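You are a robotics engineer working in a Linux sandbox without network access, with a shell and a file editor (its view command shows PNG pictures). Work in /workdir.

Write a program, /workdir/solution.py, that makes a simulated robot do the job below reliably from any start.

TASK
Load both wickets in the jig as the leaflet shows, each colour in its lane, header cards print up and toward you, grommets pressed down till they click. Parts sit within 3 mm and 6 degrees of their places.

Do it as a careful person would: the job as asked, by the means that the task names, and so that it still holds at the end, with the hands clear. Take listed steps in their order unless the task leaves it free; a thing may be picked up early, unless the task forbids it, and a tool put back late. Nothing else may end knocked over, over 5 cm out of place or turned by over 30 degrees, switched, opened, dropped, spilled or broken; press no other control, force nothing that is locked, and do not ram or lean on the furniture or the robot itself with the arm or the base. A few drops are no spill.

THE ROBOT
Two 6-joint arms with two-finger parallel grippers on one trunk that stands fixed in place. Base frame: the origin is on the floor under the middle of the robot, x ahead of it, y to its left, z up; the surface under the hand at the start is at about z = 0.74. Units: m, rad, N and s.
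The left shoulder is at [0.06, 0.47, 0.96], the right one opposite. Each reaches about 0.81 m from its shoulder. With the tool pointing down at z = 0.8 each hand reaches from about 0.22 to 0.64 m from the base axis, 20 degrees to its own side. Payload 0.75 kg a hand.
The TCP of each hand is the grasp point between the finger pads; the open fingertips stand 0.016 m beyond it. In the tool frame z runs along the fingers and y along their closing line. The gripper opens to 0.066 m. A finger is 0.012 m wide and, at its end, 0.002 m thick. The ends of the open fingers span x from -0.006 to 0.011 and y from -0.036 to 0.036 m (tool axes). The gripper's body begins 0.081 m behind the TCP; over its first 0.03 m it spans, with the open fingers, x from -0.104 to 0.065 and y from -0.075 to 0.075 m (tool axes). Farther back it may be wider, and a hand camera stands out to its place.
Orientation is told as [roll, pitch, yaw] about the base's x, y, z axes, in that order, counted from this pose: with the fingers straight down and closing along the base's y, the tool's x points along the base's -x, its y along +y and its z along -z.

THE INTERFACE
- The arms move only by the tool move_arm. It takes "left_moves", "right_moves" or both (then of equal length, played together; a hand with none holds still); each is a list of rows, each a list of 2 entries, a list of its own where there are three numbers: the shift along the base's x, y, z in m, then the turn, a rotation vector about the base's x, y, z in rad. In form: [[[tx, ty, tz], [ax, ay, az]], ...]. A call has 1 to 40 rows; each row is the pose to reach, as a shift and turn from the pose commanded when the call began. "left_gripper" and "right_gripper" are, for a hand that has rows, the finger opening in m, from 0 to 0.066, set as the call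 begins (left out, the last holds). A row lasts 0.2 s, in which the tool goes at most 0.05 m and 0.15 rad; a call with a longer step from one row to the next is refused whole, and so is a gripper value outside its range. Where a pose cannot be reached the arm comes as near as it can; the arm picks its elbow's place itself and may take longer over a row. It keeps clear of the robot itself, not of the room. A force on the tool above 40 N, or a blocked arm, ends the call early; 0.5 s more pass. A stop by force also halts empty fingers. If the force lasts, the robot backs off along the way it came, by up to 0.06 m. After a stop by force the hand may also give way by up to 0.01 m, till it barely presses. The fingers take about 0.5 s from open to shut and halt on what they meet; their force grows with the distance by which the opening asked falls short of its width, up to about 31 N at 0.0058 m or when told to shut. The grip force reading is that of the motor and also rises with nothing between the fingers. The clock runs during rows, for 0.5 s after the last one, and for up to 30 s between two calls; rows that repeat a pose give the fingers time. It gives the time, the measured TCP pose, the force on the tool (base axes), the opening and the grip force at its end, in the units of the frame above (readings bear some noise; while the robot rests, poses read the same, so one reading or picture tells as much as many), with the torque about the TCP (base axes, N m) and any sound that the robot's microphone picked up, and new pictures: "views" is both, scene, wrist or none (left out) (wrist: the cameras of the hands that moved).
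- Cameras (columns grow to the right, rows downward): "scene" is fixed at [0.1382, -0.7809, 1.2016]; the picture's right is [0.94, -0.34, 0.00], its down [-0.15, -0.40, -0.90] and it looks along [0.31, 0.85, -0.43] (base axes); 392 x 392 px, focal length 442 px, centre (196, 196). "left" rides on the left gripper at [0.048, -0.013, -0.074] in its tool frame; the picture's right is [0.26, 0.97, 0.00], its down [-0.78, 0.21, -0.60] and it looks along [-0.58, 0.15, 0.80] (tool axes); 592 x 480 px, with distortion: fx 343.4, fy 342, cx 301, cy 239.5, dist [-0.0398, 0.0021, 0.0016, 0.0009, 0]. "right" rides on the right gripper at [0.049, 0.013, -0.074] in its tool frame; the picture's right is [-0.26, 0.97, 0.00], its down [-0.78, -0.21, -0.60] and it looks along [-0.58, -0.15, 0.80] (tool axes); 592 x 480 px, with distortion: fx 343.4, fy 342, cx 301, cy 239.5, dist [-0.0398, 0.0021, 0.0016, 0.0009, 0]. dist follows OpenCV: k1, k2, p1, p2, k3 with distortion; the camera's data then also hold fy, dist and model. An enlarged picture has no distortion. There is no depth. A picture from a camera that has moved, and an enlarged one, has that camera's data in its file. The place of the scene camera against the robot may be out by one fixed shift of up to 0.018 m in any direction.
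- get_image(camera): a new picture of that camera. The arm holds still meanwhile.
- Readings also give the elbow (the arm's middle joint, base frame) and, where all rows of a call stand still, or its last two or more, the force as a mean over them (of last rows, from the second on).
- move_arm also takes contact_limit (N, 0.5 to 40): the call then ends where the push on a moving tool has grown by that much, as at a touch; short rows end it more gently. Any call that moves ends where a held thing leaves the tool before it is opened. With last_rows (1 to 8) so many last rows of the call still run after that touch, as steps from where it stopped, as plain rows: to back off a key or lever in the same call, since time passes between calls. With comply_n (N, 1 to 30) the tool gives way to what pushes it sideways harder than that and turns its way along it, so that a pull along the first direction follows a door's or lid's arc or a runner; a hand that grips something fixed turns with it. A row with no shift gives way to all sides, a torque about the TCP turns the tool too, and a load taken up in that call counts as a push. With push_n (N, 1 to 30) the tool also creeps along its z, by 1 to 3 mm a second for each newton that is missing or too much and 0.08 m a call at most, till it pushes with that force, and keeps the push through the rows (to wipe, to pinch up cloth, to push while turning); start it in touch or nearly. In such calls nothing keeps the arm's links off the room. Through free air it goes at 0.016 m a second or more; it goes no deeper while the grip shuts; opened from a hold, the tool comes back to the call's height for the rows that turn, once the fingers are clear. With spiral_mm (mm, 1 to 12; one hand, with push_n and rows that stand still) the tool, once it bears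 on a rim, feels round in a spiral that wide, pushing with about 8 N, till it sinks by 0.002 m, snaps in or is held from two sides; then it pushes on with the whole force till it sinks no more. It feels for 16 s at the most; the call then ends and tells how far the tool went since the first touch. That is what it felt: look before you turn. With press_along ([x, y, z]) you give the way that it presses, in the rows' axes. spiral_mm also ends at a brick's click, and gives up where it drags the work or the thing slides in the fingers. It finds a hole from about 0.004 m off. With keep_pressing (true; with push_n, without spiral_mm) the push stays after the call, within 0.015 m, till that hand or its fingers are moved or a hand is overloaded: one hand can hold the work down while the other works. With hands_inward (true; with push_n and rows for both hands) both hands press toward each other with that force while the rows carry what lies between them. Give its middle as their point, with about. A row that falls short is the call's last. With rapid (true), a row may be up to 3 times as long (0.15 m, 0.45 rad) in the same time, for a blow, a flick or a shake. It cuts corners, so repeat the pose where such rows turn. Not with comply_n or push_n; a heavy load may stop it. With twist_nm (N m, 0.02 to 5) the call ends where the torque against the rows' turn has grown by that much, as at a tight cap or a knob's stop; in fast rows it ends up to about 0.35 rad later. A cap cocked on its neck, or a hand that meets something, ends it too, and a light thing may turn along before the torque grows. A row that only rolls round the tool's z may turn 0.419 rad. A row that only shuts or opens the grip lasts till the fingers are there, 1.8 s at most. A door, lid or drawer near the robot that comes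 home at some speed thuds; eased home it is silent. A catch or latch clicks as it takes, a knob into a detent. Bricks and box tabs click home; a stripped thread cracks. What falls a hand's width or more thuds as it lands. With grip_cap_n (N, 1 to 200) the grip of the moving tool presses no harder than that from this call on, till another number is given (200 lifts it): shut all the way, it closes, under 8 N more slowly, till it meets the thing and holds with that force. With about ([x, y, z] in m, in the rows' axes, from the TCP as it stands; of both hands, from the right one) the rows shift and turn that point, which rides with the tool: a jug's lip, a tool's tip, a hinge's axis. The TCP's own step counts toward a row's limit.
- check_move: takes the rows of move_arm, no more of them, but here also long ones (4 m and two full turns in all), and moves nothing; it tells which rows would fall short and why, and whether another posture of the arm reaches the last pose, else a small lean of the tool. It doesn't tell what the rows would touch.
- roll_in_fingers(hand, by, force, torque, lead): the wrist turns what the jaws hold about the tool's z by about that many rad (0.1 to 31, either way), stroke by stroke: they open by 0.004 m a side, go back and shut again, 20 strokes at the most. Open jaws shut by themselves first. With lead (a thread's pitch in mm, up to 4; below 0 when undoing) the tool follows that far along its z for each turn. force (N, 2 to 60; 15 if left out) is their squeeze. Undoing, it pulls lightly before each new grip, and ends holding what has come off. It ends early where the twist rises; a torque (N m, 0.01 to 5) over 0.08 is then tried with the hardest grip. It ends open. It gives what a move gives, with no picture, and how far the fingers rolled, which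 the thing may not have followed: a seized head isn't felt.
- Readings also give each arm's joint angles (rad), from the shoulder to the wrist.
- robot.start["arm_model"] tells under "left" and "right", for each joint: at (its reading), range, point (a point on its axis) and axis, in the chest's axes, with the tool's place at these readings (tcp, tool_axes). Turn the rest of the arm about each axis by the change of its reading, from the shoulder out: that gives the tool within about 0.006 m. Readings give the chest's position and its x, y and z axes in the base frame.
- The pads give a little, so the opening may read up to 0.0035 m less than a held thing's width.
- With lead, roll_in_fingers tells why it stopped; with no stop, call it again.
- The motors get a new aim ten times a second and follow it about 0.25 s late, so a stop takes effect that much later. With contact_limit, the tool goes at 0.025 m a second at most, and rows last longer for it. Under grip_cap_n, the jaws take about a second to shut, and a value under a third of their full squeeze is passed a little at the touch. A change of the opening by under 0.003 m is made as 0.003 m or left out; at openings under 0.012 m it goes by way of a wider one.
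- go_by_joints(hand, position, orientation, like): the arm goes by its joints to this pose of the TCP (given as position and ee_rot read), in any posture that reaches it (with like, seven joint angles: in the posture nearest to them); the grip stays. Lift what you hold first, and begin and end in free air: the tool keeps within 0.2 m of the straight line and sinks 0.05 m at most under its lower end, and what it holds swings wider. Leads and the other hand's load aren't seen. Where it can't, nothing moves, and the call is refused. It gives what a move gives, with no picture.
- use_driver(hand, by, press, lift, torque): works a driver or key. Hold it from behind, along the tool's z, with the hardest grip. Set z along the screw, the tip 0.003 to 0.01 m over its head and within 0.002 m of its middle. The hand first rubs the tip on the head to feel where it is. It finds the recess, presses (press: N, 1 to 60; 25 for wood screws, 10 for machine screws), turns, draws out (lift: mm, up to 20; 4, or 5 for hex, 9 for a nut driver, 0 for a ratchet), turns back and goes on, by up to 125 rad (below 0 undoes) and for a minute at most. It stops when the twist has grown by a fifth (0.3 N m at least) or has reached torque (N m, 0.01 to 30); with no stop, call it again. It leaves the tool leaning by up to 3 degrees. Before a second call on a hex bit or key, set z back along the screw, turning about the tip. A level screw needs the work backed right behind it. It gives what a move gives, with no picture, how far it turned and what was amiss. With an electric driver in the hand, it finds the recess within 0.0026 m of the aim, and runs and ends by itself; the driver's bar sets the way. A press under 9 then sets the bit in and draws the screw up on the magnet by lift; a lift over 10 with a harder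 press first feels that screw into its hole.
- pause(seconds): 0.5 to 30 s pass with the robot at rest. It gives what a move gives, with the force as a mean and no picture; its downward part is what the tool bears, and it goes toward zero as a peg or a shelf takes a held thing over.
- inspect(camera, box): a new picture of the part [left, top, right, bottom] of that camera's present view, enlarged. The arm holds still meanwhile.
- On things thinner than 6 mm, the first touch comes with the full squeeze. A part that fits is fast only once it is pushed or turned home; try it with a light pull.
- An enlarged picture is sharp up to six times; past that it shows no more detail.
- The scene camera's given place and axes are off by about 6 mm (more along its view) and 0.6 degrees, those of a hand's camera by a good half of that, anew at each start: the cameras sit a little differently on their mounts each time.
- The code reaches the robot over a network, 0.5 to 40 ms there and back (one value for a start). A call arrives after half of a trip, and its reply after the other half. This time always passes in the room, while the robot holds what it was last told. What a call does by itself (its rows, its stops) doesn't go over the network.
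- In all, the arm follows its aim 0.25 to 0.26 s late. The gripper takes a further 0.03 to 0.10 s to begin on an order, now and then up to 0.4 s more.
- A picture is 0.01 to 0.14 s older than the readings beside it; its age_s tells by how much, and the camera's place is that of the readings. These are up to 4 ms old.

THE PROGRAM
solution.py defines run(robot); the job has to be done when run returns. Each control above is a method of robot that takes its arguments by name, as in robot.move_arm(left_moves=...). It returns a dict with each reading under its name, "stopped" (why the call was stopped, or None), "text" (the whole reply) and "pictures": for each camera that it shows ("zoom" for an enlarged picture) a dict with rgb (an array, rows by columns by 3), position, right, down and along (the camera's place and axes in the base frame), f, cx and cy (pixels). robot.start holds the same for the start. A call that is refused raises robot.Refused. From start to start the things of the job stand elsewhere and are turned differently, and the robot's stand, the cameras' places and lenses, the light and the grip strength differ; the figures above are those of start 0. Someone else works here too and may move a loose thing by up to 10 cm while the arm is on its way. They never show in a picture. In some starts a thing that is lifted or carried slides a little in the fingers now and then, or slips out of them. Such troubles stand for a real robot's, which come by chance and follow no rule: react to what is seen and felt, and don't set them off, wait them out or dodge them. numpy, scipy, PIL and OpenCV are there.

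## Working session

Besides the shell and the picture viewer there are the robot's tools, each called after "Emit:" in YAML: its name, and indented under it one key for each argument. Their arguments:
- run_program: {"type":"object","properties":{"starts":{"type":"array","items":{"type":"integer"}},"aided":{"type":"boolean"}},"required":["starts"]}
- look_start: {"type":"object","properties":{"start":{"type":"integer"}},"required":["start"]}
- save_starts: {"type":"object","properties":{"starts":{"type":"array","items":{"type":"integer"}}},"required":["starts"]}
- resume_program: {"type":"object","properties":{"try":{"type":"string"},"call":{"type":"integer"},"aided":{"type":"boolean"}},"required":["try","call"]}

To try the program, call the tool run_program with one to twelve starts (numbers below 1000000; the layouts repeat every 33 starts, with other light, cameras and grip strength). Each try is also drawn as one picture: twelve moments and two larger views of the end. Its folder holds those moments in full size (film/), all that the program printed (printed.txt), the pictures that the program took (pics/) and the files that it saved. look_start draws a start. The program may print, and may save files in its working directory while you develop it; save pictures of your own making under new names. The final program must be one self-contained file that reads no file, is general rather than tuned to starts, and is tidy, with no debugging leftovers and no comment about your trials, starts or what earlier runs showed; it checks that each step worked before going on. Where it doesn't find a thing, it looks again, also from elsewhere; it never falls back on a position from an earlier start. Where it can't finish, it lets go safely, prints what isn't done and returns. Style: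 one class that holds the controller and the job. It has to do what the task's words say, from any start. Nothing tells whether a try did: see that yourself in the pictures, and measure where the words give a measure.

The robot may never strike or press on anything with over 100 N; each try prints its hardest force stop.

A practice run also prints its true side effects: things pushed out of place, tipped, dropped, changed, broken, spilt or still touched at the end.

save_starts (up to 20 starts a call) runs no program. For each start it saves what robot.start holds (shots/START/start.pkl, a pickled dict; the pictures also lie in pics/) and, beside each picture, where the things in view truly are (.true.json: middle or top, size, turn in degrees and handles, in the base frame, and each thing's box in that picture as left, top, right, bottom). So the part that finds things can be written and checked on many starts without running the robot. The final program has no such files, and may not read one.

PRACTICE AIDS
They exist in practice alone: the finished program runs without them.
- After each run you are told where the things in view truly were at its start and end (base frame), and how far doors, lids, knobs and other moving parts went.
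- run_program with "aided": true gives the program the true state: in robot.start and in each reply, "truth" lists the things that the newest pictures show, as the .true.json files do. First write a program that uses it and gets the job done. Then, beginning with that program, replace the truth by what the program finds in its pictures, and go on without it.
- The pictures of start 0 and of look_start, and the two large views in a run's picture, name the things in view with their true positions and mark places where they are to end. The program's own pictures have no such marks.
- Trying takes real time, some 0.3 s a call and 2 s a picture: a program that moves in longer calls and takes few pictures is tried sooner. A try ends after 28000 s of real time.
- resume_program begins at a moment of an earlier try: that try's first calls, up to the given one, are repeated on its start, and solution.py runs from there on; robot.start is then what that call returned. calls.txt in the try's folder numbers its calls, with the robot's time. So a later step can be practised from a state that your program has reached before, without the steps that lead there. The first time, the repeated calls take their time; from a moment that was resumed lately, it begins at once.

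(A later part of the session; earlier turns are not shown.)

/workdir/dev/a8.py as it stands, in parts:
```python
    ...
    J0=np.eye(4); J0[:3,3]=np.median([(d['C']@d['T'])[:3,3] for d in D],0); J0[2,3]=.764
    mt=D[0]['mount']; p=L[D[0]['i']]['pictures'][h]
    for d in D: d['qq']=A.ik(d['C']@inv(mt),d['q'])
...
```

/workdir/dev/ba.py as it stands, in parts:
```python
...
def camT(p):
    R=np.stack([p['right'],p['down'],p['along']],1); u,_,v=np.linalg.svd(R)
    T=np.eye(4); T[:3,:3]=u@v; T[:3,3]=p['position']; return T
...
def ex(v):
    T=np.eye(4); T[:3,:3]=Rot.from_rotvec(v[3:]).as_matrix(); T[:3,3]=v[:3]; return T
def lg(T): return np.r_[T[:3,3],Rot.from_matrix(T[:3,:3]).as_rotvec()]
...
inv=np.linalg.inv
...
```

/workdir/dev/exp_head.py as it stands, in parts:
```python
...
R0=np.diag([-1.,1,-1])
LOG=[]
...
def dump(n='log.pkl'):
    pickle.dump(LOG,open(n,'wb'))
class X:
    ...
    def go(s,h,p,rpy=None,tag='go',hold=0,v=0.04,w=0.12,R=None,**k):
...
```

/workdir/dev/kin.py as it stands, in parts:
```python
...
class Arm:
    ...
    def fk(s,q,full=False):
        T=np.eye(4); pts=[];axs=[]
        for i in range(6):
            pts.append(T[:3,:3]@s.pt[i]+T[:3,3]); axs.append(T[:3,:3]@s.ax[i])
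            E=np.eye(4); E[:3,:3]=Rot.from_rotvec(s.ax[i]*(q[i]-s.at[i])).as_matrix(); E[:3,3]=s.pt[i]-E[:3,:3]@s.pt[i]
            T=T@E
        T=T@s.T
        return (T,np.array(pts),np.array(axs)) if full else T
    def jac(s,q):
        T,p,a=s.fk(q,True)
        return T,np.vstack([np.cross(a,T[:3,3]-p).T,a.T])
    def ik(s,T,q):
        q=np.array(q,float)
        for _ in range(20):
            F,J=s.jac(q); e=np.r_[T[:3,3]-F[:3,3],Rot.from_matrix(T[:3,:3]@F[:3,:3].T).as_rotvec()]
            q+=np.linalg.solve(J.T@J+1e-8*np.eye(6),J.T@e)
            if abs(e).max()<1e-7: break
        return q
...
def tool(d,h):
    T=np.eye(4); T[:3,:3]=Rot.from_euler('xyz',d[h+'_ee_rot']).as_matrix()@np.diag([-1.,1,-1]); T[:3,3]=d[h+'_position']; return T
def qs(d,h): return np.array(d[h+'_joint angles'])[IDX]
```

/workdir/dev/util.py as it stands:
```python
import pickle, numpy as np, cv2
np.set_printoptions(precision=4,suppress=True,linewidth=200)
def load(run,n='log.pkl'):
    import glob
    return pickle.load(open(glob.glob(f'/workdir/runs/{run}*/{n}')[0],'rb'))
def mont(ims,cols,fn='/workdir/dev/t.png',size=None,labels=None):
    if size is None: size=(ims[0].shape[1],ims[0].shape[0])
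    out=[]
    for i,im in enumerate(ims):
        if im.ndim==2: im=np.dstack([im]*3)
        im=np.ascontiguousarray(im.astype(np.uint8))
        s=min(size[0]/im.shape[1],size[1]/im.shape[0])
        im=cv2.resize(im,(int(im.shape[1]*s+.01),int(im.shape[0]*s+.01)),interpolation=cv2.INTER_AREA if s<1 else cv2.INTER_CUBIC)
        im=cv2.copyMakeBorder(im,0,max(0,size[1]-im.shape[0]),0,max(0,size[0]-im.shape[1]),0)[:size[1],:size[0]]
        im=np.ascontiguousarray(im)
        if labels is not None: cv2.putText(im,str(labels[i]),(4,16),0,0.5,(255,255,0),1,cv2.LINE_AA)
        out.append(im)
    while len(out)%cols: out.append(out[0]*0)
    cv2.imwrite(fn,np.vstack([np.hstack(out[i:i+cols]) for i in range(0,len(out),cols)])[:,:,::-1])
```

Emit:
run_program:
  starts: [0]

```text
start 0: the program crashed; ended at 330 s after 254 calls; force stops 0; side effects: none; picture: runs/008_start0/film.png
truly, at the start (base frame, m): wire wicket middle [0.467, 0.214, 0.786], turned -106.0 degrees; backing card middle [0.345, 0.386, 0.756], turned -107.0 degrees; blue bag wad middle [0.319, 0.13, 0.747], turned -88.0 degrees; blue bag wad middle [0.308, 0.257, 0.747], turned -81.0 degrees; header card middle [0.49, 0.341, 0.756], turned -107.0 degrees; wire wicket middle [0.487, -0.211, 0.786], turned -81.0 degrees; backing card middle [0.368, -0.337, 0.756], turned -86.0 degrees; pink bag wad middle [0.329, -0.143, 0.747], turned -98.0 degrees; pink bag wad middle [0.322, -0.247, 0.747], turned -83.0 degrees; header card middle [0.52, -0.326, 0.756], turned -86.0 degrees; rubber grommet middle [0.522, 0.185, 0.746], turned -3.0 degrees; rubber grommet middle [0.652, -0.222, 0.746], turned -171.0 degrees; rubber grommet middle [0.498, -0.15, 0.746], turned 122.0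 degrees; wire holder middle [0.487, -0.211, 0.753], turned -81.0 degrees; card rest middle [0.415, -0.334, 0.747], turned -86.0 degrees; wire holder middle [0.467, 0.214, 0.753], turned -106.0 degrees
truly, at the end (base frame, m): wire wicket middle [0.467, 0.214, 0.786], turned -106.0 degrees; backing card middle [0.345, 0.386, 0.756], turned -107.0 degrees; blue bag wad middle [0.319, 0.13, 0.747], turned -88.0 degrees; blue bag wad middle [0.308, 0.257, 0.747], turned -81.0 degrees; header card middle [0.49, 0.341, 0.756], turned -107.0 degrees; wire wicket middle [0.487, -0.211, 0.786], turned -81.0 degrees; backing card middle [0.368, -0.337, 0.756], turned -86.0 degrees; pink bag wad middle [0.329, -0.143, 0.747], turned -98.0 degrees; pink bag wad middle [0.322, -0.247, 0.747], turned -83.0 degrees; header card middle [0.52, -0.326, 0.756], turned -86.0 degrees; rubber grommet middle [0.522, 0.185, 0.746], turned -3.0 degrees; rubber grommet middle [0.652, -0.222, 0.746], turned -171.0 degrees; rubber grommet middle [0.498, -0.15, 0.746], turned 122.0 degrees; card rest middle [0.415, -0.334, 0.747], turned -86.0 degrees; wire holder middle [0.487, -0.211, 0.753], turned -81.0 degrees; card rest middle [0.389, 0.372, 0.747], turned -107.0 degrees
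Traceback (most recent call last):
  File "solution.py", line 84, in run
    keep('shape',robot.inspect(camera='scene',box=[max(0,int(u-110)),max(0,int(v-120)),min(392,int(u+110)),int(v+100)]),r=x.r)
    ~~~~^^^^^^^^^^^^^^^^^^^^^^^^^^^^^^^^^^^^^^^^^^^^^^^^^^^^^^^^^^^^^^^^^^^^^^^^^^^^^^^^^^^^^^^^^^^^^^^^^^^^^^^^^^^^^^^^^^^^^^
TypeError: keep() got multiple values for argument 'r'
```

```bash
cd /workdir; sed -i 's/,r=x.r)/,last=x.r)/' solution.py
```

```text
(no output)
```

Emit:
run_program:
  starts: [0]
  aided: true

```text
start 0: the program ran to its end; ended at 337 s after 260 calls; force stops 0; side effects: none; picture: runs/009_start0/film.png
truly, at the start (base frame, m): wire wicket middle [0.467, 0.214, 0.786], turned -106.0 degrees; backing card middle [0.345, 0.386, 0.756], turned -107.0 degrees; blue bag wad middle [0.319, 0.13, 0.747], turned -88.0 degrees; blue bag wad middle [0.308, 0.257, 0.747], turned -81.0 degrees; header card middle [0.49, 0.341, 0.756], turned -107.0 degrees; wire wicket middle [0.487, -0.211, 0.786], turned -81.0 degrees; backing card middle [0.368, -0.337, 0.756], turned -86.0 degrees; pink bag wad middle [0.329, -0.143, 0.747], turned -98.0 degrees; pink bag wad middle [0.322, -0.247, 0.747], turned -83.0 degrees; header card middle [0.52, -0.326, 0.756], turned -86.0 degrees; rubber grommet middle [0.522, 0.185, 0.746], turned -3.0 degrees; rubber grommet middle [0.652, -0.222, 0.746], turned -171.0 degrees; rubber grommet middle [0.498, -0.15, 0.746], turned 122.0 degrees; wire holder middle [0.487, -0.211, 0.753], turned -81.0 degrees; card rest middle [0.415, -0.334, 0.747], turned -86.0 degrees; wire holder middle [0.467, 0.214, 0.753], turned -106.0 degrees
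truly, at the end (base frame, m): wire wicket middle [0.467, 0.214, 0.786], turned -106.0 degrees; backing card middle [0.345, 0.386, 0.756], turned -107.0 degrees; blue bag wad middle [0.319, 0.13, 0.747], turned -88.0 degrees; blue bag wad middle [0.308, 0.257, 0.747], turned -81.0 degrees; header card middle [0.49, 0.341, 0.756], turned -107.0 degrees; wire wicket middle [0.487, -0.211, 0.786], turned -81.0 degrees; backing card middle [0.368, -0.337, 0.756], turned -86.0 degrees; pink bag wad middle [0.329, -0.143, 0.747], turned -98.0 degrees; pink bag wad middle [0.322, -0.247, 0.747], turned -83.0 degrees; header card middle [0.52, -0.326, 0.756], turned -86.0 degrees; rubber grommet middle [0.522, 0.185, 0.746], turned -3.0 degrees; rubber grommet middle [0.566, 0.341, 0.746], turned -178.0 degrees; rubber grommet middle [0.652, -0.222, 0.746], turned -171.0 degrees; rubber grommet middle [0.498, -0.15, 0.746], turned 122.0 degrees; card rest middle [0.415, -0.334, 0.747], turned -86.0 degrees; wire holder middle [0.487, -0.211, 0.753], turned -81.0 degrees
```

```bash
cd /workdir/dev; cat > a9.py <<'E'
from kin import *
import matplotlib; matplotlib.use('Agg'); import matplotlib.pyplot as plt
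L=load('009'); h='left'; A=Arm(L[0],h)
fig,ax=plt.subplots(3,6,figsize=(20,10))
I=[i for i,d in enumerate(L) if d['tag']=='j']
Q=lambda d:A.ik(tool(d,h),qs(d,h))
for k,i in enumerate(I):
    q0=Q(L[i-1]); q1=Q(L[i]); q2=Q(L[i+1]); qc=L[i]['qc']
    c='rbgk'[(k//60)*2+(k%60>=45)]
    for j in range(6):
        ax[0,j].plot((qc-q0)[j]*1e3,(qc-q1)[j]*1e3,c+'.'); ax[1,j].plot((qc-q0)[j]*1e3,(qc-q2)[j]*1e3,c+'.')
        tau=A.jac(q2)[1].T@np.r_[L[i+1]['left_mean force'],L[i+1]['left_ft_torque']]
        ax[2,j].plot((qc-q2)[j]*1e3,tau[j],c+'.')
for a in ax.flat: a.grid()
plt.tight_layout(); plt.savefig('t.png',dpi=80)
for d in L:
    if d['tag']=='pause': print(((d['qc']-Q(d))*1e3).round(1),d['left_mean force'])
ims=[d['pictures']['zoom']['rgb'] for d in L if d['tag']=='shape']
mont(ims,4,size=(490,490),fn='t2.png')
E
python3 a9.py
```

```text
Traceback (most recent call last):
  File "/workdir/dev/a9.py", line 2, in <module>
    import matplotlib; matplotlib.use('Agg'); import matplotlib.pyplot as plt
    ^^^^^^^^^^^^^^^^^
ModuleNotFoundError: No module named 'matplotlib'
```

```bash
cd /workdir/dev; cat >> util.py <<'E'
def scatter(x,y,c=None,size=(320,260),title='',lim=None):
    x=np.array(x,float);y=np.array(y,float); im=np.full((size[1],size[0],3),255,'u1')
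    lx=abs(x).max()*1.05+1e-9; ly=lim or abs(y).max()*1.05+1e-9
    cv2.line(im,(0,size[1]//2),(size[0],size[1]//2),(180,)*3); cv2.line(im,(size[0]//2,0),(size[0]//2,size[1]),(180,)*3)
    cols=[(255,0,0),(0,0,255),(0,160,0),(0,0,0)]
    for i in range(len(x)): cv2.circle(im,(int((x[i]/lx+1)/2*size[0]),int((1-y[i]/ly)/2*size[1])),2,cols[c[i] if c is not None else 0],-1)
    cv2.putText(im,f'{title} x{lx:.3g} y{ly:.3g}',(2,12),0,.45,(0,0,0),1,cv2.LINE_AA); cv2.rectangle(im,(0,0),(size[0]-1,size[1]-1),(0,0,0))
    return im
E
cat > a9.py <<'E'
from kin import *
L=load('009'); h='left'; A=Arm(L[0],h)
I=[i for i,d in enumerate(L) if d['tag']=='j']
Q=lambda d:A.ik(tool(d,h),qs(d,h))
q0,q1,q2=[np.array([Q(L[i+k]) for i in I]) for k in(-1,0,1)]; qc=np.array([L[i]['qc'] for i in I])
c=[(k//60)*2+(k%60>=45) for k in range(len(I))]
tau=np.array([A.jac(q)[1].T@np.r_[L[i+1]['left_mean force'],L[i+1]['left_ft_torque']] for q,i in zip(q2,I)])
ims=[scatter((qc-q0)[:,j]*1e3,(qc-q1)[:,j]*1e3,c,title='j%d'%j,lim=25) for j in range(6)]+[scatter((qc-q0)[:,j]*1e3,(qc-q2)[:,j]*1e3,c,lim=25) for j in range(6)]+[scatter((qc-q2)[:,j]*1e3,tau[:,j],c) for j in range(6)]
mont(ims,6)
for j in range(6): print(j,np.polyfit((qc-q2)[:,j],tau[:,j],1))
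for d in L:
    if d['tag']=='pause': print(((d['qc']-Q(d))*1e3).round(1),d['left_mean force'])
ims=[d['pictures']['zoom']['rgb'] for d in L if d['tag']=='shape']
mont(ims,4,size=(490,490),fn='t2.png')
E
python3 a9.py
```

```text
0 [-13.6037   0.0425]
1 [-31.7322   0.3215]
2 [-100.8763    0.149 ]
3 [-4.4243 -0.0178]
4 [-9.9434 -0.3448]
5 [ 0.6817 -0.0074]
[ -1.5 -16.2  -0.7  -5.3 -24.6  12.4] [1.12, -1.93, -2.64]
[ -1.  -13.7   0.   -6.8 -22.2  14.5] [1.51, -2.44, -1.92]
[ -0.8 -12.5   1.5  -7.  -23.   13.4] [1.67, -2.38, -1.43]
[ -0.3 -10.6   1.8  -7.2 -21.4  14.6] [1.41, -2.08, -1.37]
[  4.6  15.5  10.    1.5 -30.6   4. ] [0.88, -0.18, 1.57]
[  5.   14.5   9.7   0.7 -31.3   4.8] [0.11, -0.01, 1.22]
[  5.3  14.4   8.2   0.7 -29.7   5.2] [-0.05, 0.21, 0.8]
[  4.8  14.3   7.9   0.6 -29.2   4.9] [-0.19, 0.15, 0.76]
```

View /workdir/dev/t.png

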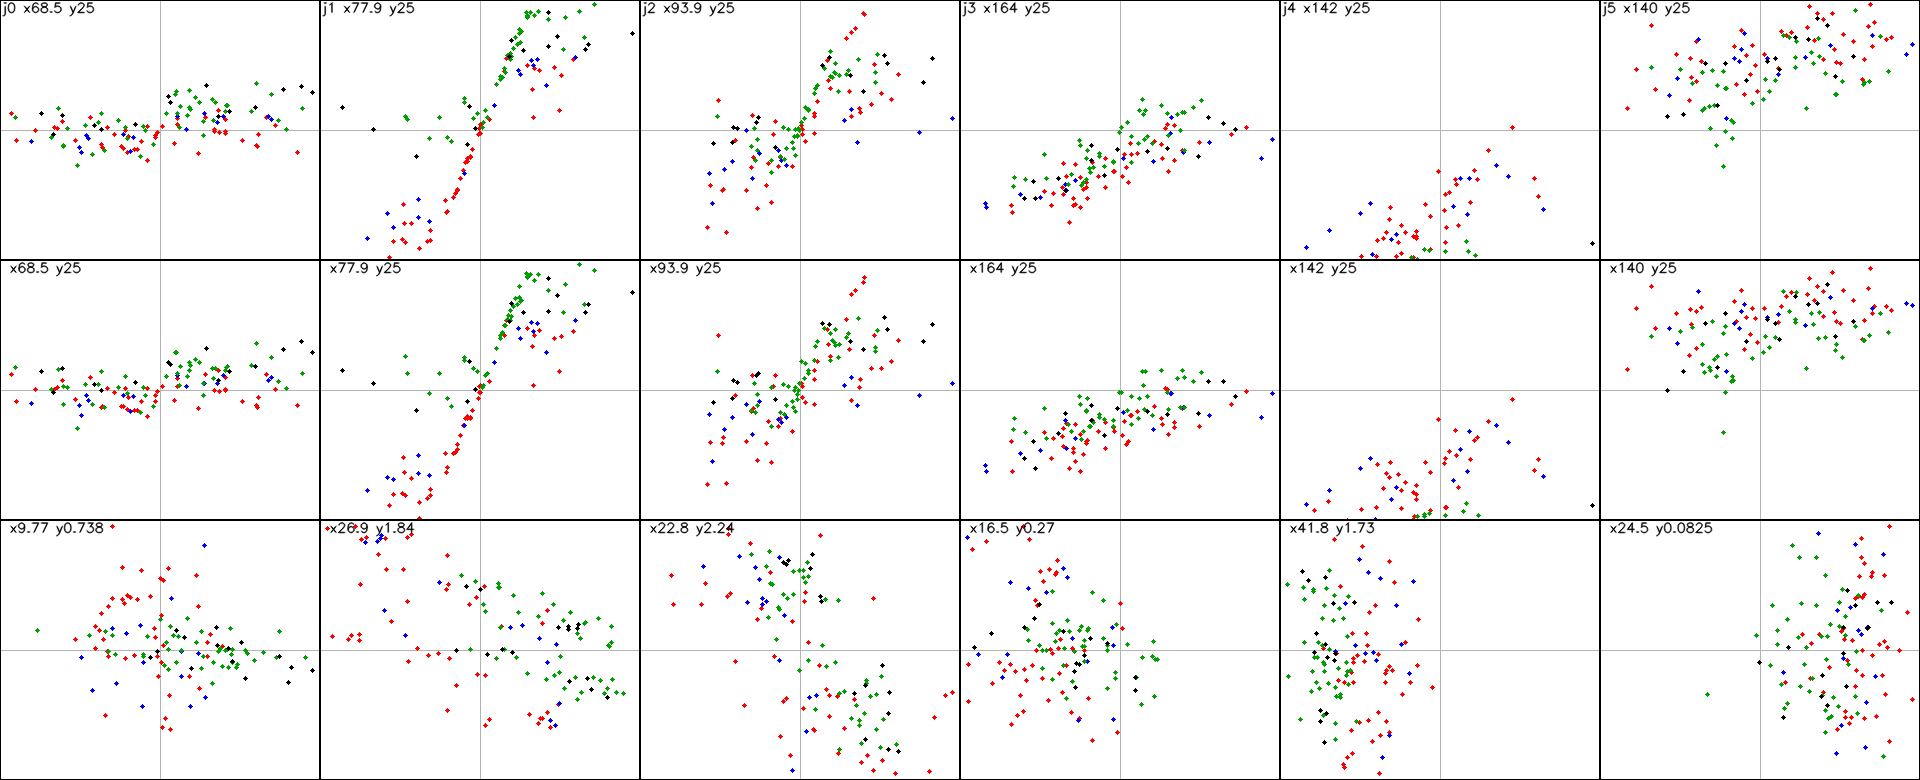

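View /workdir/dev/t2.png

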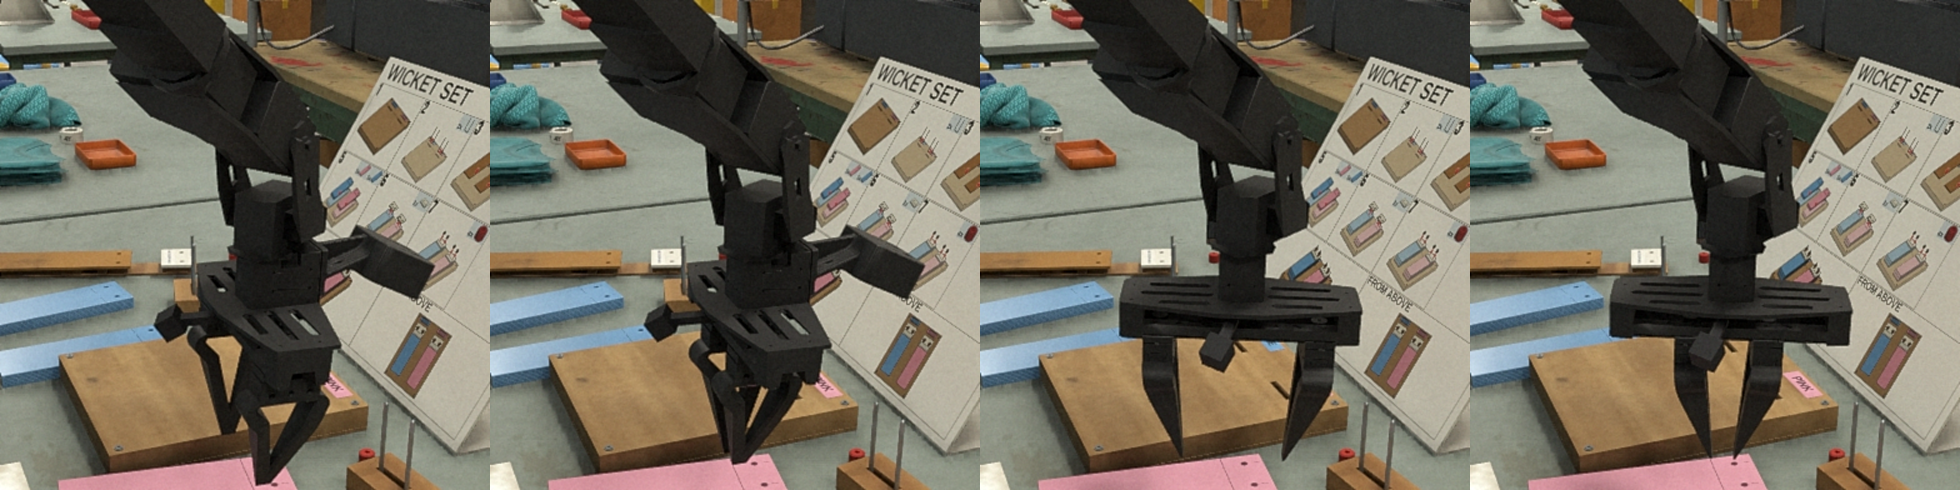

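```bash
cd /workdir/dev; cat > a10.py <<'E'
from kin import *
np.set_printoptions(precision=1,suppress=True,linewidth=200)
L=load('009'); h='left'; A=Arm(L[0],h)
I=[i for i,d in enumerate(L) if d['tag']=='j']
Q=lambda d:A.ik(tool(d,h),qs(d,h))
for i in I[60:84]+I[108:116]:
    q0,q1,q2=Q(L[i-1]),Q(L[i]),Q(L[i+1]); qc=L[i]['qc']
    tau=A.jac(q2)[1].T@np.r_[L[i+1]['left_mean force'],L[i+1]['left_ft_torque']]
    print('%.1f'%(L[i]['time_s']-L[i-1]['time_s']),np.array2string((q2-q0)*1e3,formatter={'float':lambda v:'%5.0f'%v}),np.array2string((qc-q2)*1e3,formatter={'float':lambda v:'%5.1f'%v}),np.array2string((q2-q1)*1e3,formatter={'float':lambda v:'%4.1f'%v}),tau.round(1))
E
python3 a10.py
```

```text
1.2 [   24    -0     1   -42   -80  -105] [  4.4   8.1   8.4  -8.0 -29.1  10.2] [ 0.4  0.7 -0.5 -0.5 -1.2  1.7] [-0.  -0.3 -1.2 -0.  -0.4 -0. ]
0.9 [  -21   -14    21     2    79    86] [ -3.3  -1.6  13.7  -0.5 -27.3  10.5] [-0.7  0.1 -0.1  0.9  1.8 -1.3] [ 0.1  0.  -1.6 -0.  -1.2 -0. ]
0.7 [  -13     3    -7    53    -9     4] [ -0.8  17.0   0.7  -3.7 -33.2  10.1] [-0.9 -0.1 -0.7  2.7 -4.4 -0.5] [ 0.1  0.2  1.2 -0.   0.8 -0. ]
0.9 [    4     0   -52   -66   108   -55] [  3.2   3.2   3.6  -9.4 -32.1   4.9] [-0.1 -0.7 -1.1 -0.0  1.8 -1.2] [-0.2  0.9  0.9  0.  -0.1  0.1]
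0.7 [   17     6    36    49   -56    81] [  1.3  21.0   8.1  -0.4 -32.9   9.6] [ 0.2  0.9  3.0  3.7 -2.0 -0.8] [-0.  -0.6 -0.9 -0.1 -0.1 -0. ]
0.7 [   -4    -0     7    19   -16   -26] [ -4.3  11.1  10.9   3.5 -33.5   2.6] [-0.9 -1.1  4.2  2.3 -6.0 -4.2] [ 0.1 -0.4 -1.4  0.  -0.5  0. ]
1.0 [    7   -43    -1   -29   -75    91] [  5.4   6.4  -0.1  -8.0 -33.4  14.8] [ 2.2 -3.9  0.3 -2.0 -3.5  3.2] [-0.   0.5 -0.4 -0.  -0.3 -0. ]
0.7 [  -40     1     0    65    28   -46] [  0.5  21.6  -1.8  -3.4 -25.3   5.9] [-0.3  0.2  0.7  3.3  0.1 -1.2] [0.  0.1 0.9 0.  0.4 0. ]
0.7 [    8    24    12   -41    45   -25] [  4.7  24.2   5.6  -1.3 -23.3   1.9] [-0.8 -1.3  4.6 -0.6 -1.9 -0.5] [-0.1 -0.6 -0.7 -0.  -0.3  0. ]
0.7 [   58    33    16    64     4   -30] [  3.3  23.0   6.3   2.3 -24.4  -0.5] [ 0.9  1.2  1.2  1.1 -0.6  0.2] [-0.1 -0.6 -0.7 -0.  -0.2  0. ]
0.7 [  -48   -24    -5  -103   -11    13] [  4.0  -0.7  -3.1  -5.4 -31.8  18.7] [ 0.1 -1.0 -0.5 -3.8 -0.6 -1.7] [-0.   1.   0.7  0.1  0.1  0. ]
0.7 [   -1     2   -22    38   -15     2] [  7.3  17.7  -4.4  -4.9 -28.8  18.9] [-0.5  0.9 -1.5  2.3 -0.1 -0.8] [ 0.1  0.4  1.7 -0.1  1.1 -0.1]
0.7 [   18     3    17    -1    -2   -36] [  4.1  17.1  10.9  -5.8 -30.5   6.9] [ 1.8  1.9  0.6 -0.6  1.9  1.1] [ 0.  -0.6 -0.8 -0.  -0.2 -0. ]
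0.7 [  -26     2    -3   -37    50    58] [ -2.7  16.4   0.5  -2.8 -26.3   8.7] [-1.9  0.0 -0.5 -0.2  0.4 -1.8] [-0.   0.2  1.2  0.1  0.6  0.1]
0.7 [    9    -0   -11    23   -45   -27] [  2.5  15.2   1.0   3.5 -39.9   1.6] [ 0.3 -0.5 -0.6  0.2 -1.1  0.2] [-0.1  0.5  1.5 -0.1  0.9 -0. ]
0.7 [   21    21    10   -16    17    17] [  2.2  20.3   9.5  -5.2 -30.3  13.6] [-0.3  1.3  0.6  0.2  1.2 -1.5] [ 0.  -0.4 -0.5  0.  -0.3 -0. ]
0.7 [    0   -23   -22    57    21   -49] [  2.6   3.1  -3.0   2.2 -26.5   4.2] [ 0.6 -0.8 -1.1  0.7  0.6  0.2] [-0.   0.9  0.7 -0.1 -0.3 -0. ]
0.7 [  -28    -0    12   -23   -49    18] [  1.1  12.5   8.5  -7.0 -31.4  13.1] [ 0.3 -0.6  2.4 -1.1 -1.4  1.0] [ 0.1 -0.4 -1.3  0.1 -0.5  0. ]
0.9 [    5    26   -28   -89    24   -42] [  4.4  15.0   1.3  -8.2 -30.2  12.2] [ 0.0  0.5 -1.0 -1.3  0.5 -4.3] [-0.1  0.3  1.3  0.   0.6  0. ]
1.1 [  -18    -7    34    70   -24    42] [  0.5   4.2  11.4  -3.3 -36.5  10.0] [ 1.3 -2.1  3.0 -0.6 -2.8  7.6] [-0.1  0.  -1.7  0.  -0.9  0. ]
0.7 [   20   -13    -1     0    15    37] [ -1.0   5.7  -3.3  -0.4 -23.8   4.2] [ 0.0 -0.4 -0.3  0.0  0.7 -0.0] [-0.   0.8  0.2  0.1 -0.5  0. ]
0.8 [    7   -14     3    29   -32   -47] [  0.8   6.2   5.7  -3.7 -30.4   3.8] [-0.4 -0.1  1.3  1.9 -2.9 -3.6] [ 0.1 -0.1 -1.7  0.  -0.9 -0. ]
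0.7 [    0     1    -0   -32    36    82] [ -3.2  21.7  -0.9  -1.7 -28.0   9.5] [ 0.3 -0.1 -0.3 -2.2  1.2 -0.4] [-0.   0.1  1.   0.1  0.4  0. ]
0.7 [   -8     2   -10    29    11   -59] [  0.4  22.2  -6.9  -1.3 -23.9   8.7] [ 0.3  0.3 -1.2  0.1  0.9  2.3] [0.  0.3 1.6 0.  0.7 0. ]
1.7 [  -45    -2   -29   -23     4    -7] [ -0.6   0.1   2.9  -5.9 -27.3  13.5] [-0.4  0.2 -1.5 -0.0  1.3 -0.4] [-0.   0.8  0.9  0.  -0.1  0. ]
2.5 [   45    36   -41   -85   -97    39] [  7.8  14.9   1.8 -13.2 -36.0  20.2] [-0.1  0.7 -1.3  0.0  0.6 -0.2] [-0.2  0.3  1.6  0.   1.   0. ]
2.0 [   12   -71    63    85   -37     0] [  8.0   3.8   9.3  -4.6 -31.2  12.8] [ 0.6  0.5 -0.1 -0.5 -1.3  0.9] [-0.1  0.  -1.5 -0.1 -0.8 -0. ]
2.7 [  -54     6   -38    -7   157    13] [  3.5  15.0  -1.6  -8.8 -22.2  18.0] [-0.3  0.4 -0.8 -0.0  0.5 -0.2] [0.  0.3 1.5 0.1 0.6 0. ]
3.1 [   51    -4   -28   -72   -49   -44] [  9.3  -2.3   3.1 -15.0 -32.3  14.7] [-0.9 -0.4 -0.7  1.9 -0.5 -2.0] [-0.1  0.9  0.8  0.   0.2  0. ]
2.7 [  -29    55    20    33     7    55] [  1.0  18.8   9.3  -4.1 -27.6  10.3] [-0.0 -0.2  1.1 -0.0 -0.9  0.0] [ 0.1 -0.6 -0.6 -0.  -0.1 -0. ]
2.9 [  -46   -53    36   120    36     8] [  4.2   1.3  14.0  -1.3 -30.2   9.6] [-1.4 -1.2  0.3  1.3  0.4  2.0] [ 0.  -0.1 -1.7  0.  -1.2 -0. ]
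1.7 [   -0    -1   -13     1   -44   -42] [  5.0  16.6  -1.9  -3.6 -34.4   4.3] [ 0.3  0.6 -1.6 -0.0  0.9  0.3] [ 0.   0.4  1.5 -0.   0.9  0. ]
```

```bash
cd /workdir/dev; cat > a11.py <<'E'
from kin import *
np.set_printoptions(precision=2,suppress=True,linewidth=200)
L=load('009'); h='left'; A=Arm(L[0],h)
I=[i for i,d in enumerate(L) if d['tag']=='j']
Q=lambda d:A.ik(tool(d,h),qs(d,h))
for II in (I[1:60],I[61:]):
    q0,q1,q2=[np.array([Q(L[i+k]) for i in II]) for k in(-1,0,1)]; qc=np.array([L[i]['qc'] for i in II])
    S=np.tanh((q2-q0)/0.002); E=(qc-q2)*1e3
    for name,X in [('sign',lambda j:S[:,j:j+1]),('sign+q',lambda j:np.c_[S[:,j],(qc-qc.mean(0))*20]),('sign+dq',lambda j:np.c_[S[:,j],(q2-q0)*20]),('allsign',lambda j:S)]:
        R=[];C=[]
        for j in range(6):
            Xj=np.c_[np.ones(len(E)),X(j)]; c=np.linalg.lstsq(Xj,E[:,j],rcond=None)[0]; R.append(E[:,j]-Xj@c); C.append(c)
        R=np.array(R).T; print(name,R.std(0),'autocorr',np.array([np.corrcoef(R[1:,j],R[:-1,j])[0,1] for j in range(6)]))
        if name=='sign':
            print(np.array(C).T); print(np.corrcoef(R.T)); Jm=A.jac(qc.mean(0))[1]; Rc=R@Jm.T; print('cart',Rc.std(0)); print(np.corrcoef(Rc.T))
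E
python3 a11.py
```

```text
sign [2.08 5.06 6.62 2.98 5.01 3.64] autocorr [0.05 0.19 0.61 0.08 0.42 0.21]
[[ -0.71  -4.1   -0.24  -7.69 -17.59  14.79]
 [  0.87  13.67   5.81   2.88   3.78   1.83]]
[[ 1.    0.03 -0.02 -0.29  0.14  0.5 ]
 [ 0.03  1.   -0.71  0.2   0.6  -0.15]
 [-0.02 -0.71  1.   -0.31 -0.82  0.37]
 [-0.29  0.2  -0.31  1.    0.19 -0.56]
 [ 0.14  0.6  -0.82  0.19  1.   -0.25]
 [ 0.5  -0.15  0.37 -0.56 -0.25  1.  ]]
cart [1.01 1.12 1.82 4.15 3.11 2.6 ]
[[ 1.   -0.09  0.21 -0.09 -0.2   0.13]
 [-0.09  1.   -0.25  0.26  0.08  0.16]
 [ 0.21 -0.25  1.   -0.68 -0.69 -0.2 ]
 [-0.09  0.26 -0.68  1.    0.52  0.11]
 [-0.2   0.08 -0.69  0.52  1.    0.26]
 [ 0.13  0.16 -0.2   0.11  0.26  1.  ]]
sign+q [1.99 4.81 6.12 2.81 4.55 3.17] autocorr [0.04 0.34 0.6  0.12 0.5  0.12]
sign+dq [1.74 4.77 6.26 2.46 4.74 3.21] autocorr [-0.02  0.25  0.61  0.06  0.43  0.18]
allsign [1.89 4.78 6.56 2.84 4.85 3.22] autocorr [0.1  0.26 0.59 0.19 0.4  0.31]
sign [2.87 5.12 3.49 3.14 2.65 4.51] autocorr [ 0.36 -0.15  0.3   0.15  0.28  0.08]
[[  2.45  11.25   4.04  -3.77 -29.89   9.5 ]
 [  1.85   7.86   5.12   2.8    3.14   3.06]]
[[ 1.   -0.14  0.29 -0.56 -0.04  0.74]
 [-0.14  1.   -0.49  0.15  0.05 -0.22]
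 [ 0.29 -0.49  1.   -0.17 -0.6   0.27]
 [-0.56  0.15 -0.17  1.   -0.02 -0.57]
 [-0.04  0.05 -0.6  -0.02  1.   -0.07]
 [ 0.74 -0.22  0.27 -0.57 -0.07  1.  ]]
cart [0.96 0.66 1.35 2.85 4.07 3.04]
[[ 1.   -0.01  0.26 -0.29 -0.21  0.06]
 [-0.01  1.   -0.09  0.15  0.05 -0.02]
 [ 0.26 -0.09  1.   -0.46 -0.85  0.11]
 [-0.29  0.15 -0.46  1.    0.35 -0.33]
 [-0.21  0.05 -0.85  0.35  1.   -0.08]
 [ 0.06 -0.02  0.11 -0.33 -0.08  1.  ]]
sign+q [2.64 4.53 2.99 2.53 2.5  3.68] autocorr [ 0.28 -0.09  0.2  -0.1   0.25  0.14]
sign+dq [2.76 4.66 3.32 2.98 2.59 3.72] autocorr [0.38 0.03 0.4  0.15 0.3  0.08]
allsign [2.77 4.82 3.28 2.95 2.56 3.91] autocorr [ 0.38 -0.01  0.44  0.08  0.3   0.1 ]
```

```bash
cd /workdir; cat dev/exp_head.py > solution.py; sed -n '/^IDX/,$p' dev/kin.py >> solution.py; cat >> solution.py <<'E'
def run(robot):
    x=X(robot); t=time.time()
    x.go('right',[0.33,-0.40,1.0])
    h='left'; A=Arm(robot.start,h); rng=np.random.default_rng(0)
    x.go(h,[0.38,0.12,0.88],[0,-15,0],hold=2)
    T=np.eye(4); T[:3,:3]=x.cmd[h][1]@R0; T[:3,3]=x.cmd[h][0]
    q0=A.ik(T,qs(x.r,h))
    for j,st in enumerate([.0015,.004,.003,.002,.002,.002]):
        for k in list(range(1,7))+list(range(5,-7,-1))+list(range(-5,1)):
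            q=q0.copy(); q[j]+=k*st; F=A.fk(q)
            x.go(h,F[:3,3],R=F[:3,:3]@R0,tag='r%d'%j,views='wrist'); LOG[-1]['qc']=q; del LOG[-1]['pictures'][h]['rgb']
    dump()
E
```

```text
(no output)
```

Emit:
run_program:
  starts: [0]
  aided: true

```text
start 0: the program ran to its end; ended at 108 s after 146 calls; force stops 0; side effects: none; picture: runs/010_start0/film.png
truly, at the start (base frame, m): wire wicket middle [0.467, 0.214, 0.786], turned -106.0 degrees; backing card middle [0.345, 0.386, 0.756], turned -107.0 degrees; blue bag wad middle [0.319, 0.13, 0.747], turned -88.0 degrees; blue bag wad middle [0.308, 0.257, 0.747], turned -81.0 degrees; header card middle [0.49, 0.341, 0.756], turned -107.0 degrees; wire wicket middle [0.487, -0.211, 0.786], turned -81.0 degrees; backing card middle [0.368, -0.337, 0.756], turned -86.0 degrees; pink bag wad middle [0.329, -0.143, 0.747], turned -98.0 degrees; pink bag wad middle [0.322, -0.247, 0.747], turned -83.0 degrees; header card middle [0.52, -0.326, 0.756], turned -86.0 degrees; rubber grommet middle [0.522, 0.185, 0.746], turned -3.0 degrees; rubber grommet middle [0.652, -0.222, 0.746], turned -171.0 degrees; rubber grommet middle [0.498, -0.15, 0.746], turned 122.0 degrees; wire holder middle [0.487, -0.211, 0.753], turned -81.0 degrees; card rest middle [0.415, -0.334, 0.747], turned -86.0 degrees; wire holder middle [0.467, 0.214, 0.753], turned -106.0 degrees
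truly, at the end (base frame, m): wire wicket middle [0.467, 0.214, 0.786], turned -106.0 degrees; backing card middle [0.345, 0.386, 0.756], turned -107.0 degrees; blue bag wad middle [0.319, 0.13, 0.747], turned -88.0 degrees; blue bag wad middle [0.308, 0.257, 0.747], turned -81.0 degrees; header card middle [0.49, 0.341, 0.756], turned -107.0 degrees; wire wicket middle [0.487, -0.211, 0.786], turned -81.0 degrees; backing card middle [0.368, -0.337, 0.756], turned -86.0 degrees; pink bag wad middle [0.329, -0.143, 0.747], turned -98.0 degrees; pink bag wad middle [0.322, -0.247, 0.747], turned -83.0 degrees; header card middle [0.52, -0.326, 0.756], turned -86.0 degrees; rubber grommet middle [0.522, 0.185, 0.746], turned -3.0 degrees; rubber grommet middle [0.652, -0.222, 0.746], turned -171.0 degrees; rubber grommet middle [0.498, -0.15, 0.746], turned 122.0 degrees; wire holder middle [0.467, 0.214, 0.753], turned -106.0 degrees; card rest middle [0.389, 0.372, 0.747], turned -107.0 degrees; card rest middle [0.415, -0.334, 0.747], turned -86.0 degrees
```

```bash
cd /workdir/dev; cat > a12.py <<'E'
from kin import *
L=load('010'); h='left'; A=Arm(L[0],h)
V=[d for d in L if d['tag'][0]=='r']
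mt=ex(np.mean([lg(inv(tool(d,h))@camT(d['pictures'][h])) for d in V],0))
q=np.array([A.ik(camT(d['pictures'][h])@inv(mt),qs(d,h)) for d in V]); qc=np.array([d['qc'] for d in V])
im=np.full((900,1500,3),255,'u1')
for j in range(6):
    for a,c in((qc[:,j]-qc[-1,j],(0,0,0)),(q[:,j]-np.median(q[:,j]),(255,0,0))):
        cv2.polylines(im,[np.c_[np.arange(len(a))*10+20,75+150*j-a*(3000 if j in(1,2) else 5000)].astype('i4')],False,c,1,cv2.LINE_AA)
cv2.imwrite('t.png',im[:,:,::-1])
E
python3 a12.py
```

```text
(no output)
```

View /workdir/dev/t.png

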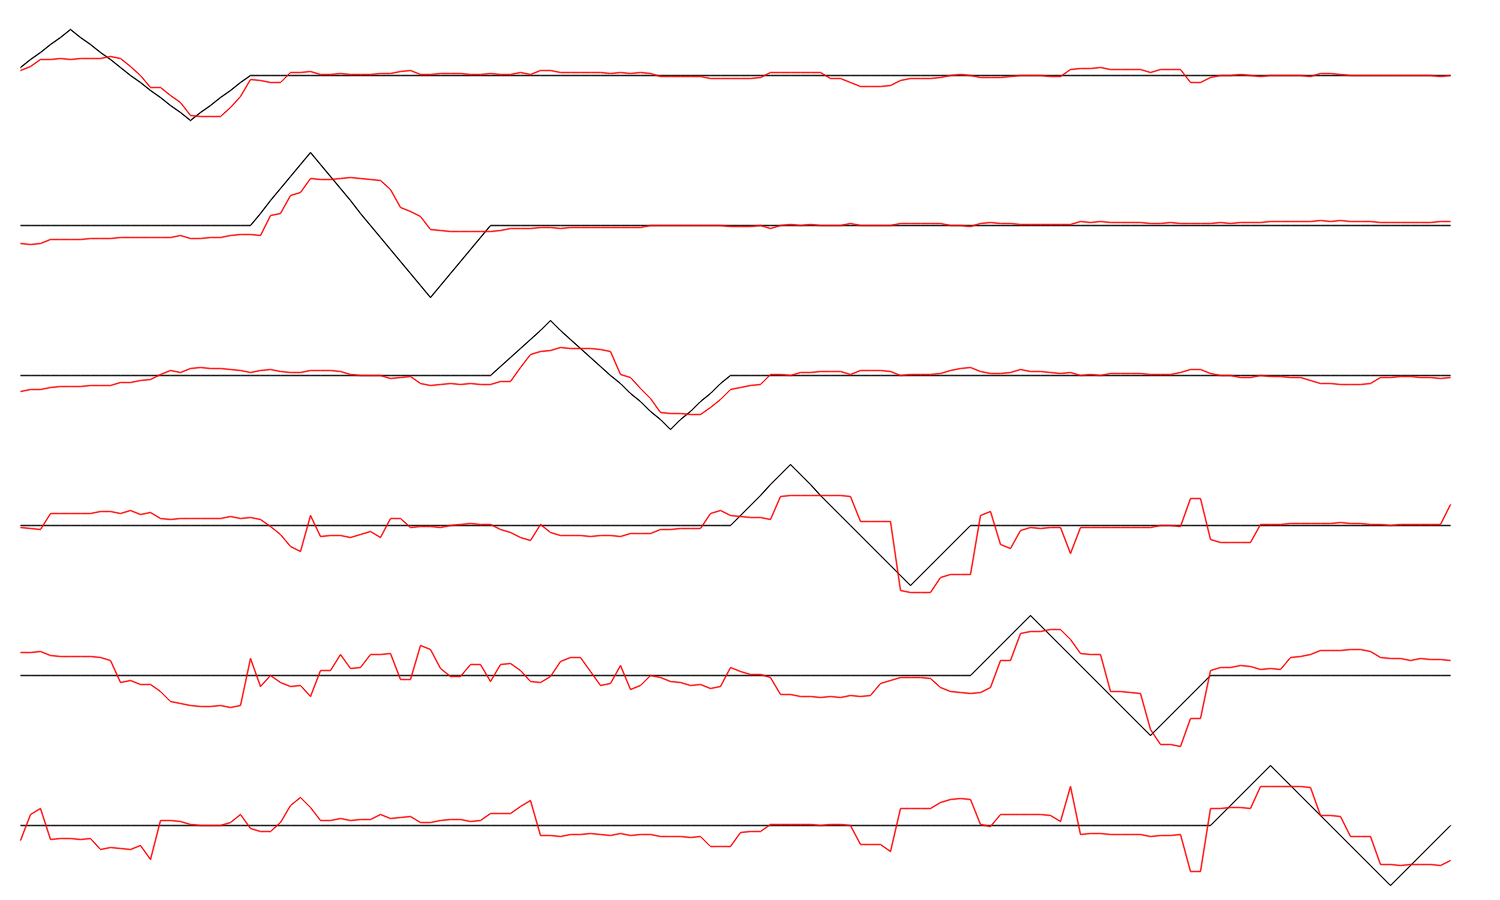

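```bash
cd /workdir/dev; cat >> a12.py <<'E'
F=lambda v,f:np.array2string(np.array(v),formatter={'float':lambda x:f%x})
for k in list(range(72,96))+list(range(120,144)):
    d=V[k]; T=camT(d['pictures'][h])@inv(mt)
    print(F((d['cp']-[.38,.12,.88])*1e3,'%5.1f'),F((T[:3,3]-[.38,.12,.88])*1e3,'%5.1f'),F(Rot.from_matrix(d['cR']).as_euler('xyz')*1e3,'%6.1f'),F(Rot.from_matrix(T[:3,:3]@np.diag([-1.,1,-1])).as_euler('xyz')*1e3,'%6.1f'))
E
python3 a12.py
```

```text
[ -0.3  -0.2  -0.1] [ -1.7   1.6   2.4] [  -1.1 -260.4    1.2] [   8.0 -250.6   -7.1]
[ -0.5  -0.3  -0.1] [ -1.8   1.7   2.2] [  -2.2 -259.0    2.4] [   8.3 -250.5   -7.2]
[ -0.8  -0.5  -0.2] [ -1.9   1.7   2.1] [  -3.3 -257.6    3.6] [   8.4 -250.4   -7.4]
[ -1.1  -0.6  -0.3] [ -2.8   2.2   1.5] [  -4.5 -256.2    4.8] [  10.1 -249.2   -7.6]
[ -1.4  -0.8  -0.4] [ -3.1   1.2   1.0] [  -5.6 -254.7    6.0] [   5.1 -247.2   -5.1]
[ -1.6  -1.0  -0.4] [ -3.1   1.2   1.0] [  -6.7 -253.3    7.2] [   5.1 -247.2   -5.2]
[ -1.4  -0.8  -0.4] [ -3.2   1.3   0.9] [  -5.6 -254.7    6.0] [   5.2 -247.0   -5.2]
[ -1.1  -0.6  -0.3] [ -3.2   1.3   0.8] [  -4.5 -256.2    4.8] [   5.3 -246.9   -5.2]
[ -0.8  -0.5  -0.2] [ -3.2   1.4   0.8] [  -3.3 -257.6    3.6] [   5.3 -246.8   -5.3]
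[ -0.5  -0.3  -0.1] [ -2.9   1.8   0.8] [  -2.2 -259.0    2.4] [   5.5 -246.9   -4.1]
[ -0.3  -0.2  -0.1] [ -2.9   1.8   0.7] [  -1.1 -260.4    1.2] [   5.5 -246.8   -4.1]
[ -0.0   0.0  -0.0] [ -2.5   2.0   0.7] [  -0.0 -261.8    0.0] [   5.7 -246.8   -3.5]
[  0.3   0.2   0.1] [ -1.7   2.9   0.8] [   1.1 -263.2   -1.2] [   9.8 -250.1   -9.8]
[  0.5   0.3   0.1] [ -1.7   2.9   0.8] [   2.2 -264.6   -2.4] [   9.9 -250.1   -9.8]
[  0.8   0.5   0.2] [ -2.0   3.3   0.7] [   3.4 -266.0   -3.6] [  12.2 -248.7   -9.8]
[  1.1   0.6   0.3] [ -2.0   3.3   0.8] [   4.5 -267.4   -4.9] [  12.8 -248.6  -11.4]
[  1.4   0.8   0.4] [ -0.3   3.9   1.4] [   5.6 -268.8   -6.1] [  18.2 -258.5  -11.6]
[  1.6   1.0   0.4] [ -0.4   3.8   1.4] [   6.7 -270.2   -7.3] [  18.4 -258.8  -12.1]
[  1.4   0.8   0.4] [ -0.4   3.8   1.4] [   5.6 -268.8   -6.1] [  18.5 -258.8  -12.1]
[  1.1   0.6   0.3] [ -0.4   3.8   1.3] [   4.5 -267.4   -4.9] [  18.6 -258.8  -12.2]
[  0.8   0.5   0.2] [ -0.8   3.3   1.2] [   3.4 -266.0   -3.6] [  15.2 -257.4   -9.4]
[  0.5   0.3   0.1] [ -1.1   3.2   1.2] [   2.2 -264.6   -2.4] [  14.4 -257.1   -8.9]
[  0.3   0.2   0.1] [ -1.2   3.3   1.0] [   1.1 -263.2   -1.2] [  14.4 -257.0   -9.0]
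[ -0.0   0.0  -0.0] [ -1.2   3.4   1.0] [  -0.0 -261.8    0.0] [  14.5 -256.9   -9.0]
[ -0.0   0.0  -0.0] [ -2.1   3.1   0.9] [  -0.5 -261.8    2.1] [  14.5 -250.7   -6.6]
[ -0.0   0.0  -0.0] [ -2.1   3.1   0.9] [  -1.1 -261.8    4.1] [  14.5 -250.8   -6.6]
[ -0.0   0.0  -0.0] [ -2.1   3.0   1.1] [  -1.6 -261.8    6.2] [  14.5 -250.8   -6.6]
[ -0.0   0.0  -0.0] [ -2.0   3.0   1.1] [  -2.1 -261.8    8.3] [  14.4 -251.0   -6.7]
[ -0.0   0.0  -0.0] [ -2.5   2.8   0.8] [  -2.7 -261.8   10.4] [  11.3 -248.4   -0.1]
[ -0.0   0.0  -0.0] [ -2.5   2.7   0.7] [  -3.2 -261.8   12.4] [  11.2 -248.3    0.0]
[ -0.0   0.0  -0.0] [ -2.5   2.7   0.7] [  -2.7 -261.8   10.4] [  11.1 -248.4   -0.0]
[ -0.0   0.0  -0.0] [ -2.7   3.0   0.7] [  -2.1 -261.8    8.3] [  13.0 -247.2    0.1]
[ -0.0   0.0  -0.0] [ -2.7   3.0   0.8] [  -1.6 -261.8    6.2] [  12.9 -247.3    0.1]
[ -0.0   0.0  -0.0] [ -2.6   2.9   0.9] [  -1.1 -261.8    4.1] [  12.9 -247.4    0.1]
[ -0.0   0.0  -0.0] [ -2.6   2.6   1.1] [  -0.5 -261.8    2.1] [  14.2 -247.5   -6.0]
[ -0.0   0.0  -0.0] [ -2.6   2.6   1.2] [  -0.0 -261.8    0.0] [  14.1 -247.6   -6.0]
[  0.0  -0.0   0.0] [ -2.5   2.6   1.2] [   0.5 -261.8   -2.1] [  14.0 -247.6   -5.9]
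[  0.0  -0.0   0.0] [ -2.5   2.6   1.4] [   1.1 -261.8   -4.1] [  14.9 -247.7   -9.9]
[  0.0  -0.0   0.0] [ -2.5   2.6   1.4] [   1.6 -261.8   -6.2] [  15.0 -247.7   -9.9]
[  0.0  -0.0   0.0] [ -2.5   2.7   1.3] [   2.1 -261.8   -8.3] [  15.0 -247.7  -10.0]
[  0.0  -0.0   0.0] [ -2.7   2.9   1.0] [   2.7 -261.8  -10.4] [  16.5 -247.5  -16.2]
[  0.0  -0.0   0.0] [ -2.7   3.0   0.9] [   3.2 -261.8  -12.4] [  16.7 -247.4  -16.2]
[  0.0  -0.0   0.0] [ -2.7   3.1   0.9] [   2.7 -261.8  -10.4] [  16.7 -247.4  -16.2]
[  0.0  -0.0   0.0] [ -2.7   3.1   0.8] [   2.1 -261.8   -8.3] [  16.7 -247.4  -16.2]
[  0.0  -0.0   0.0] [ -2.7   3.0   0.9] [   1.6 -261.8   -6.2] [  16.6 -247.4  -16.2]
[  0.0  -0.0   0.0] [ -2.7   2.9   0.9] [   1.1 -261.8   -4.1] [  16.5 -247.5  -16.2]
[  0.0  -0.0   0.0] [ -2.6   2.9   0.9] [   0.5 -261.8   -2.1] [  16.5 -247.5  -16.2]
[ -0.0   0.0  -0.0] [ -3.2   2.6   0.6] [  -0.0 -261.8    0.0] [  13.9 -244.7  -13.0]
```

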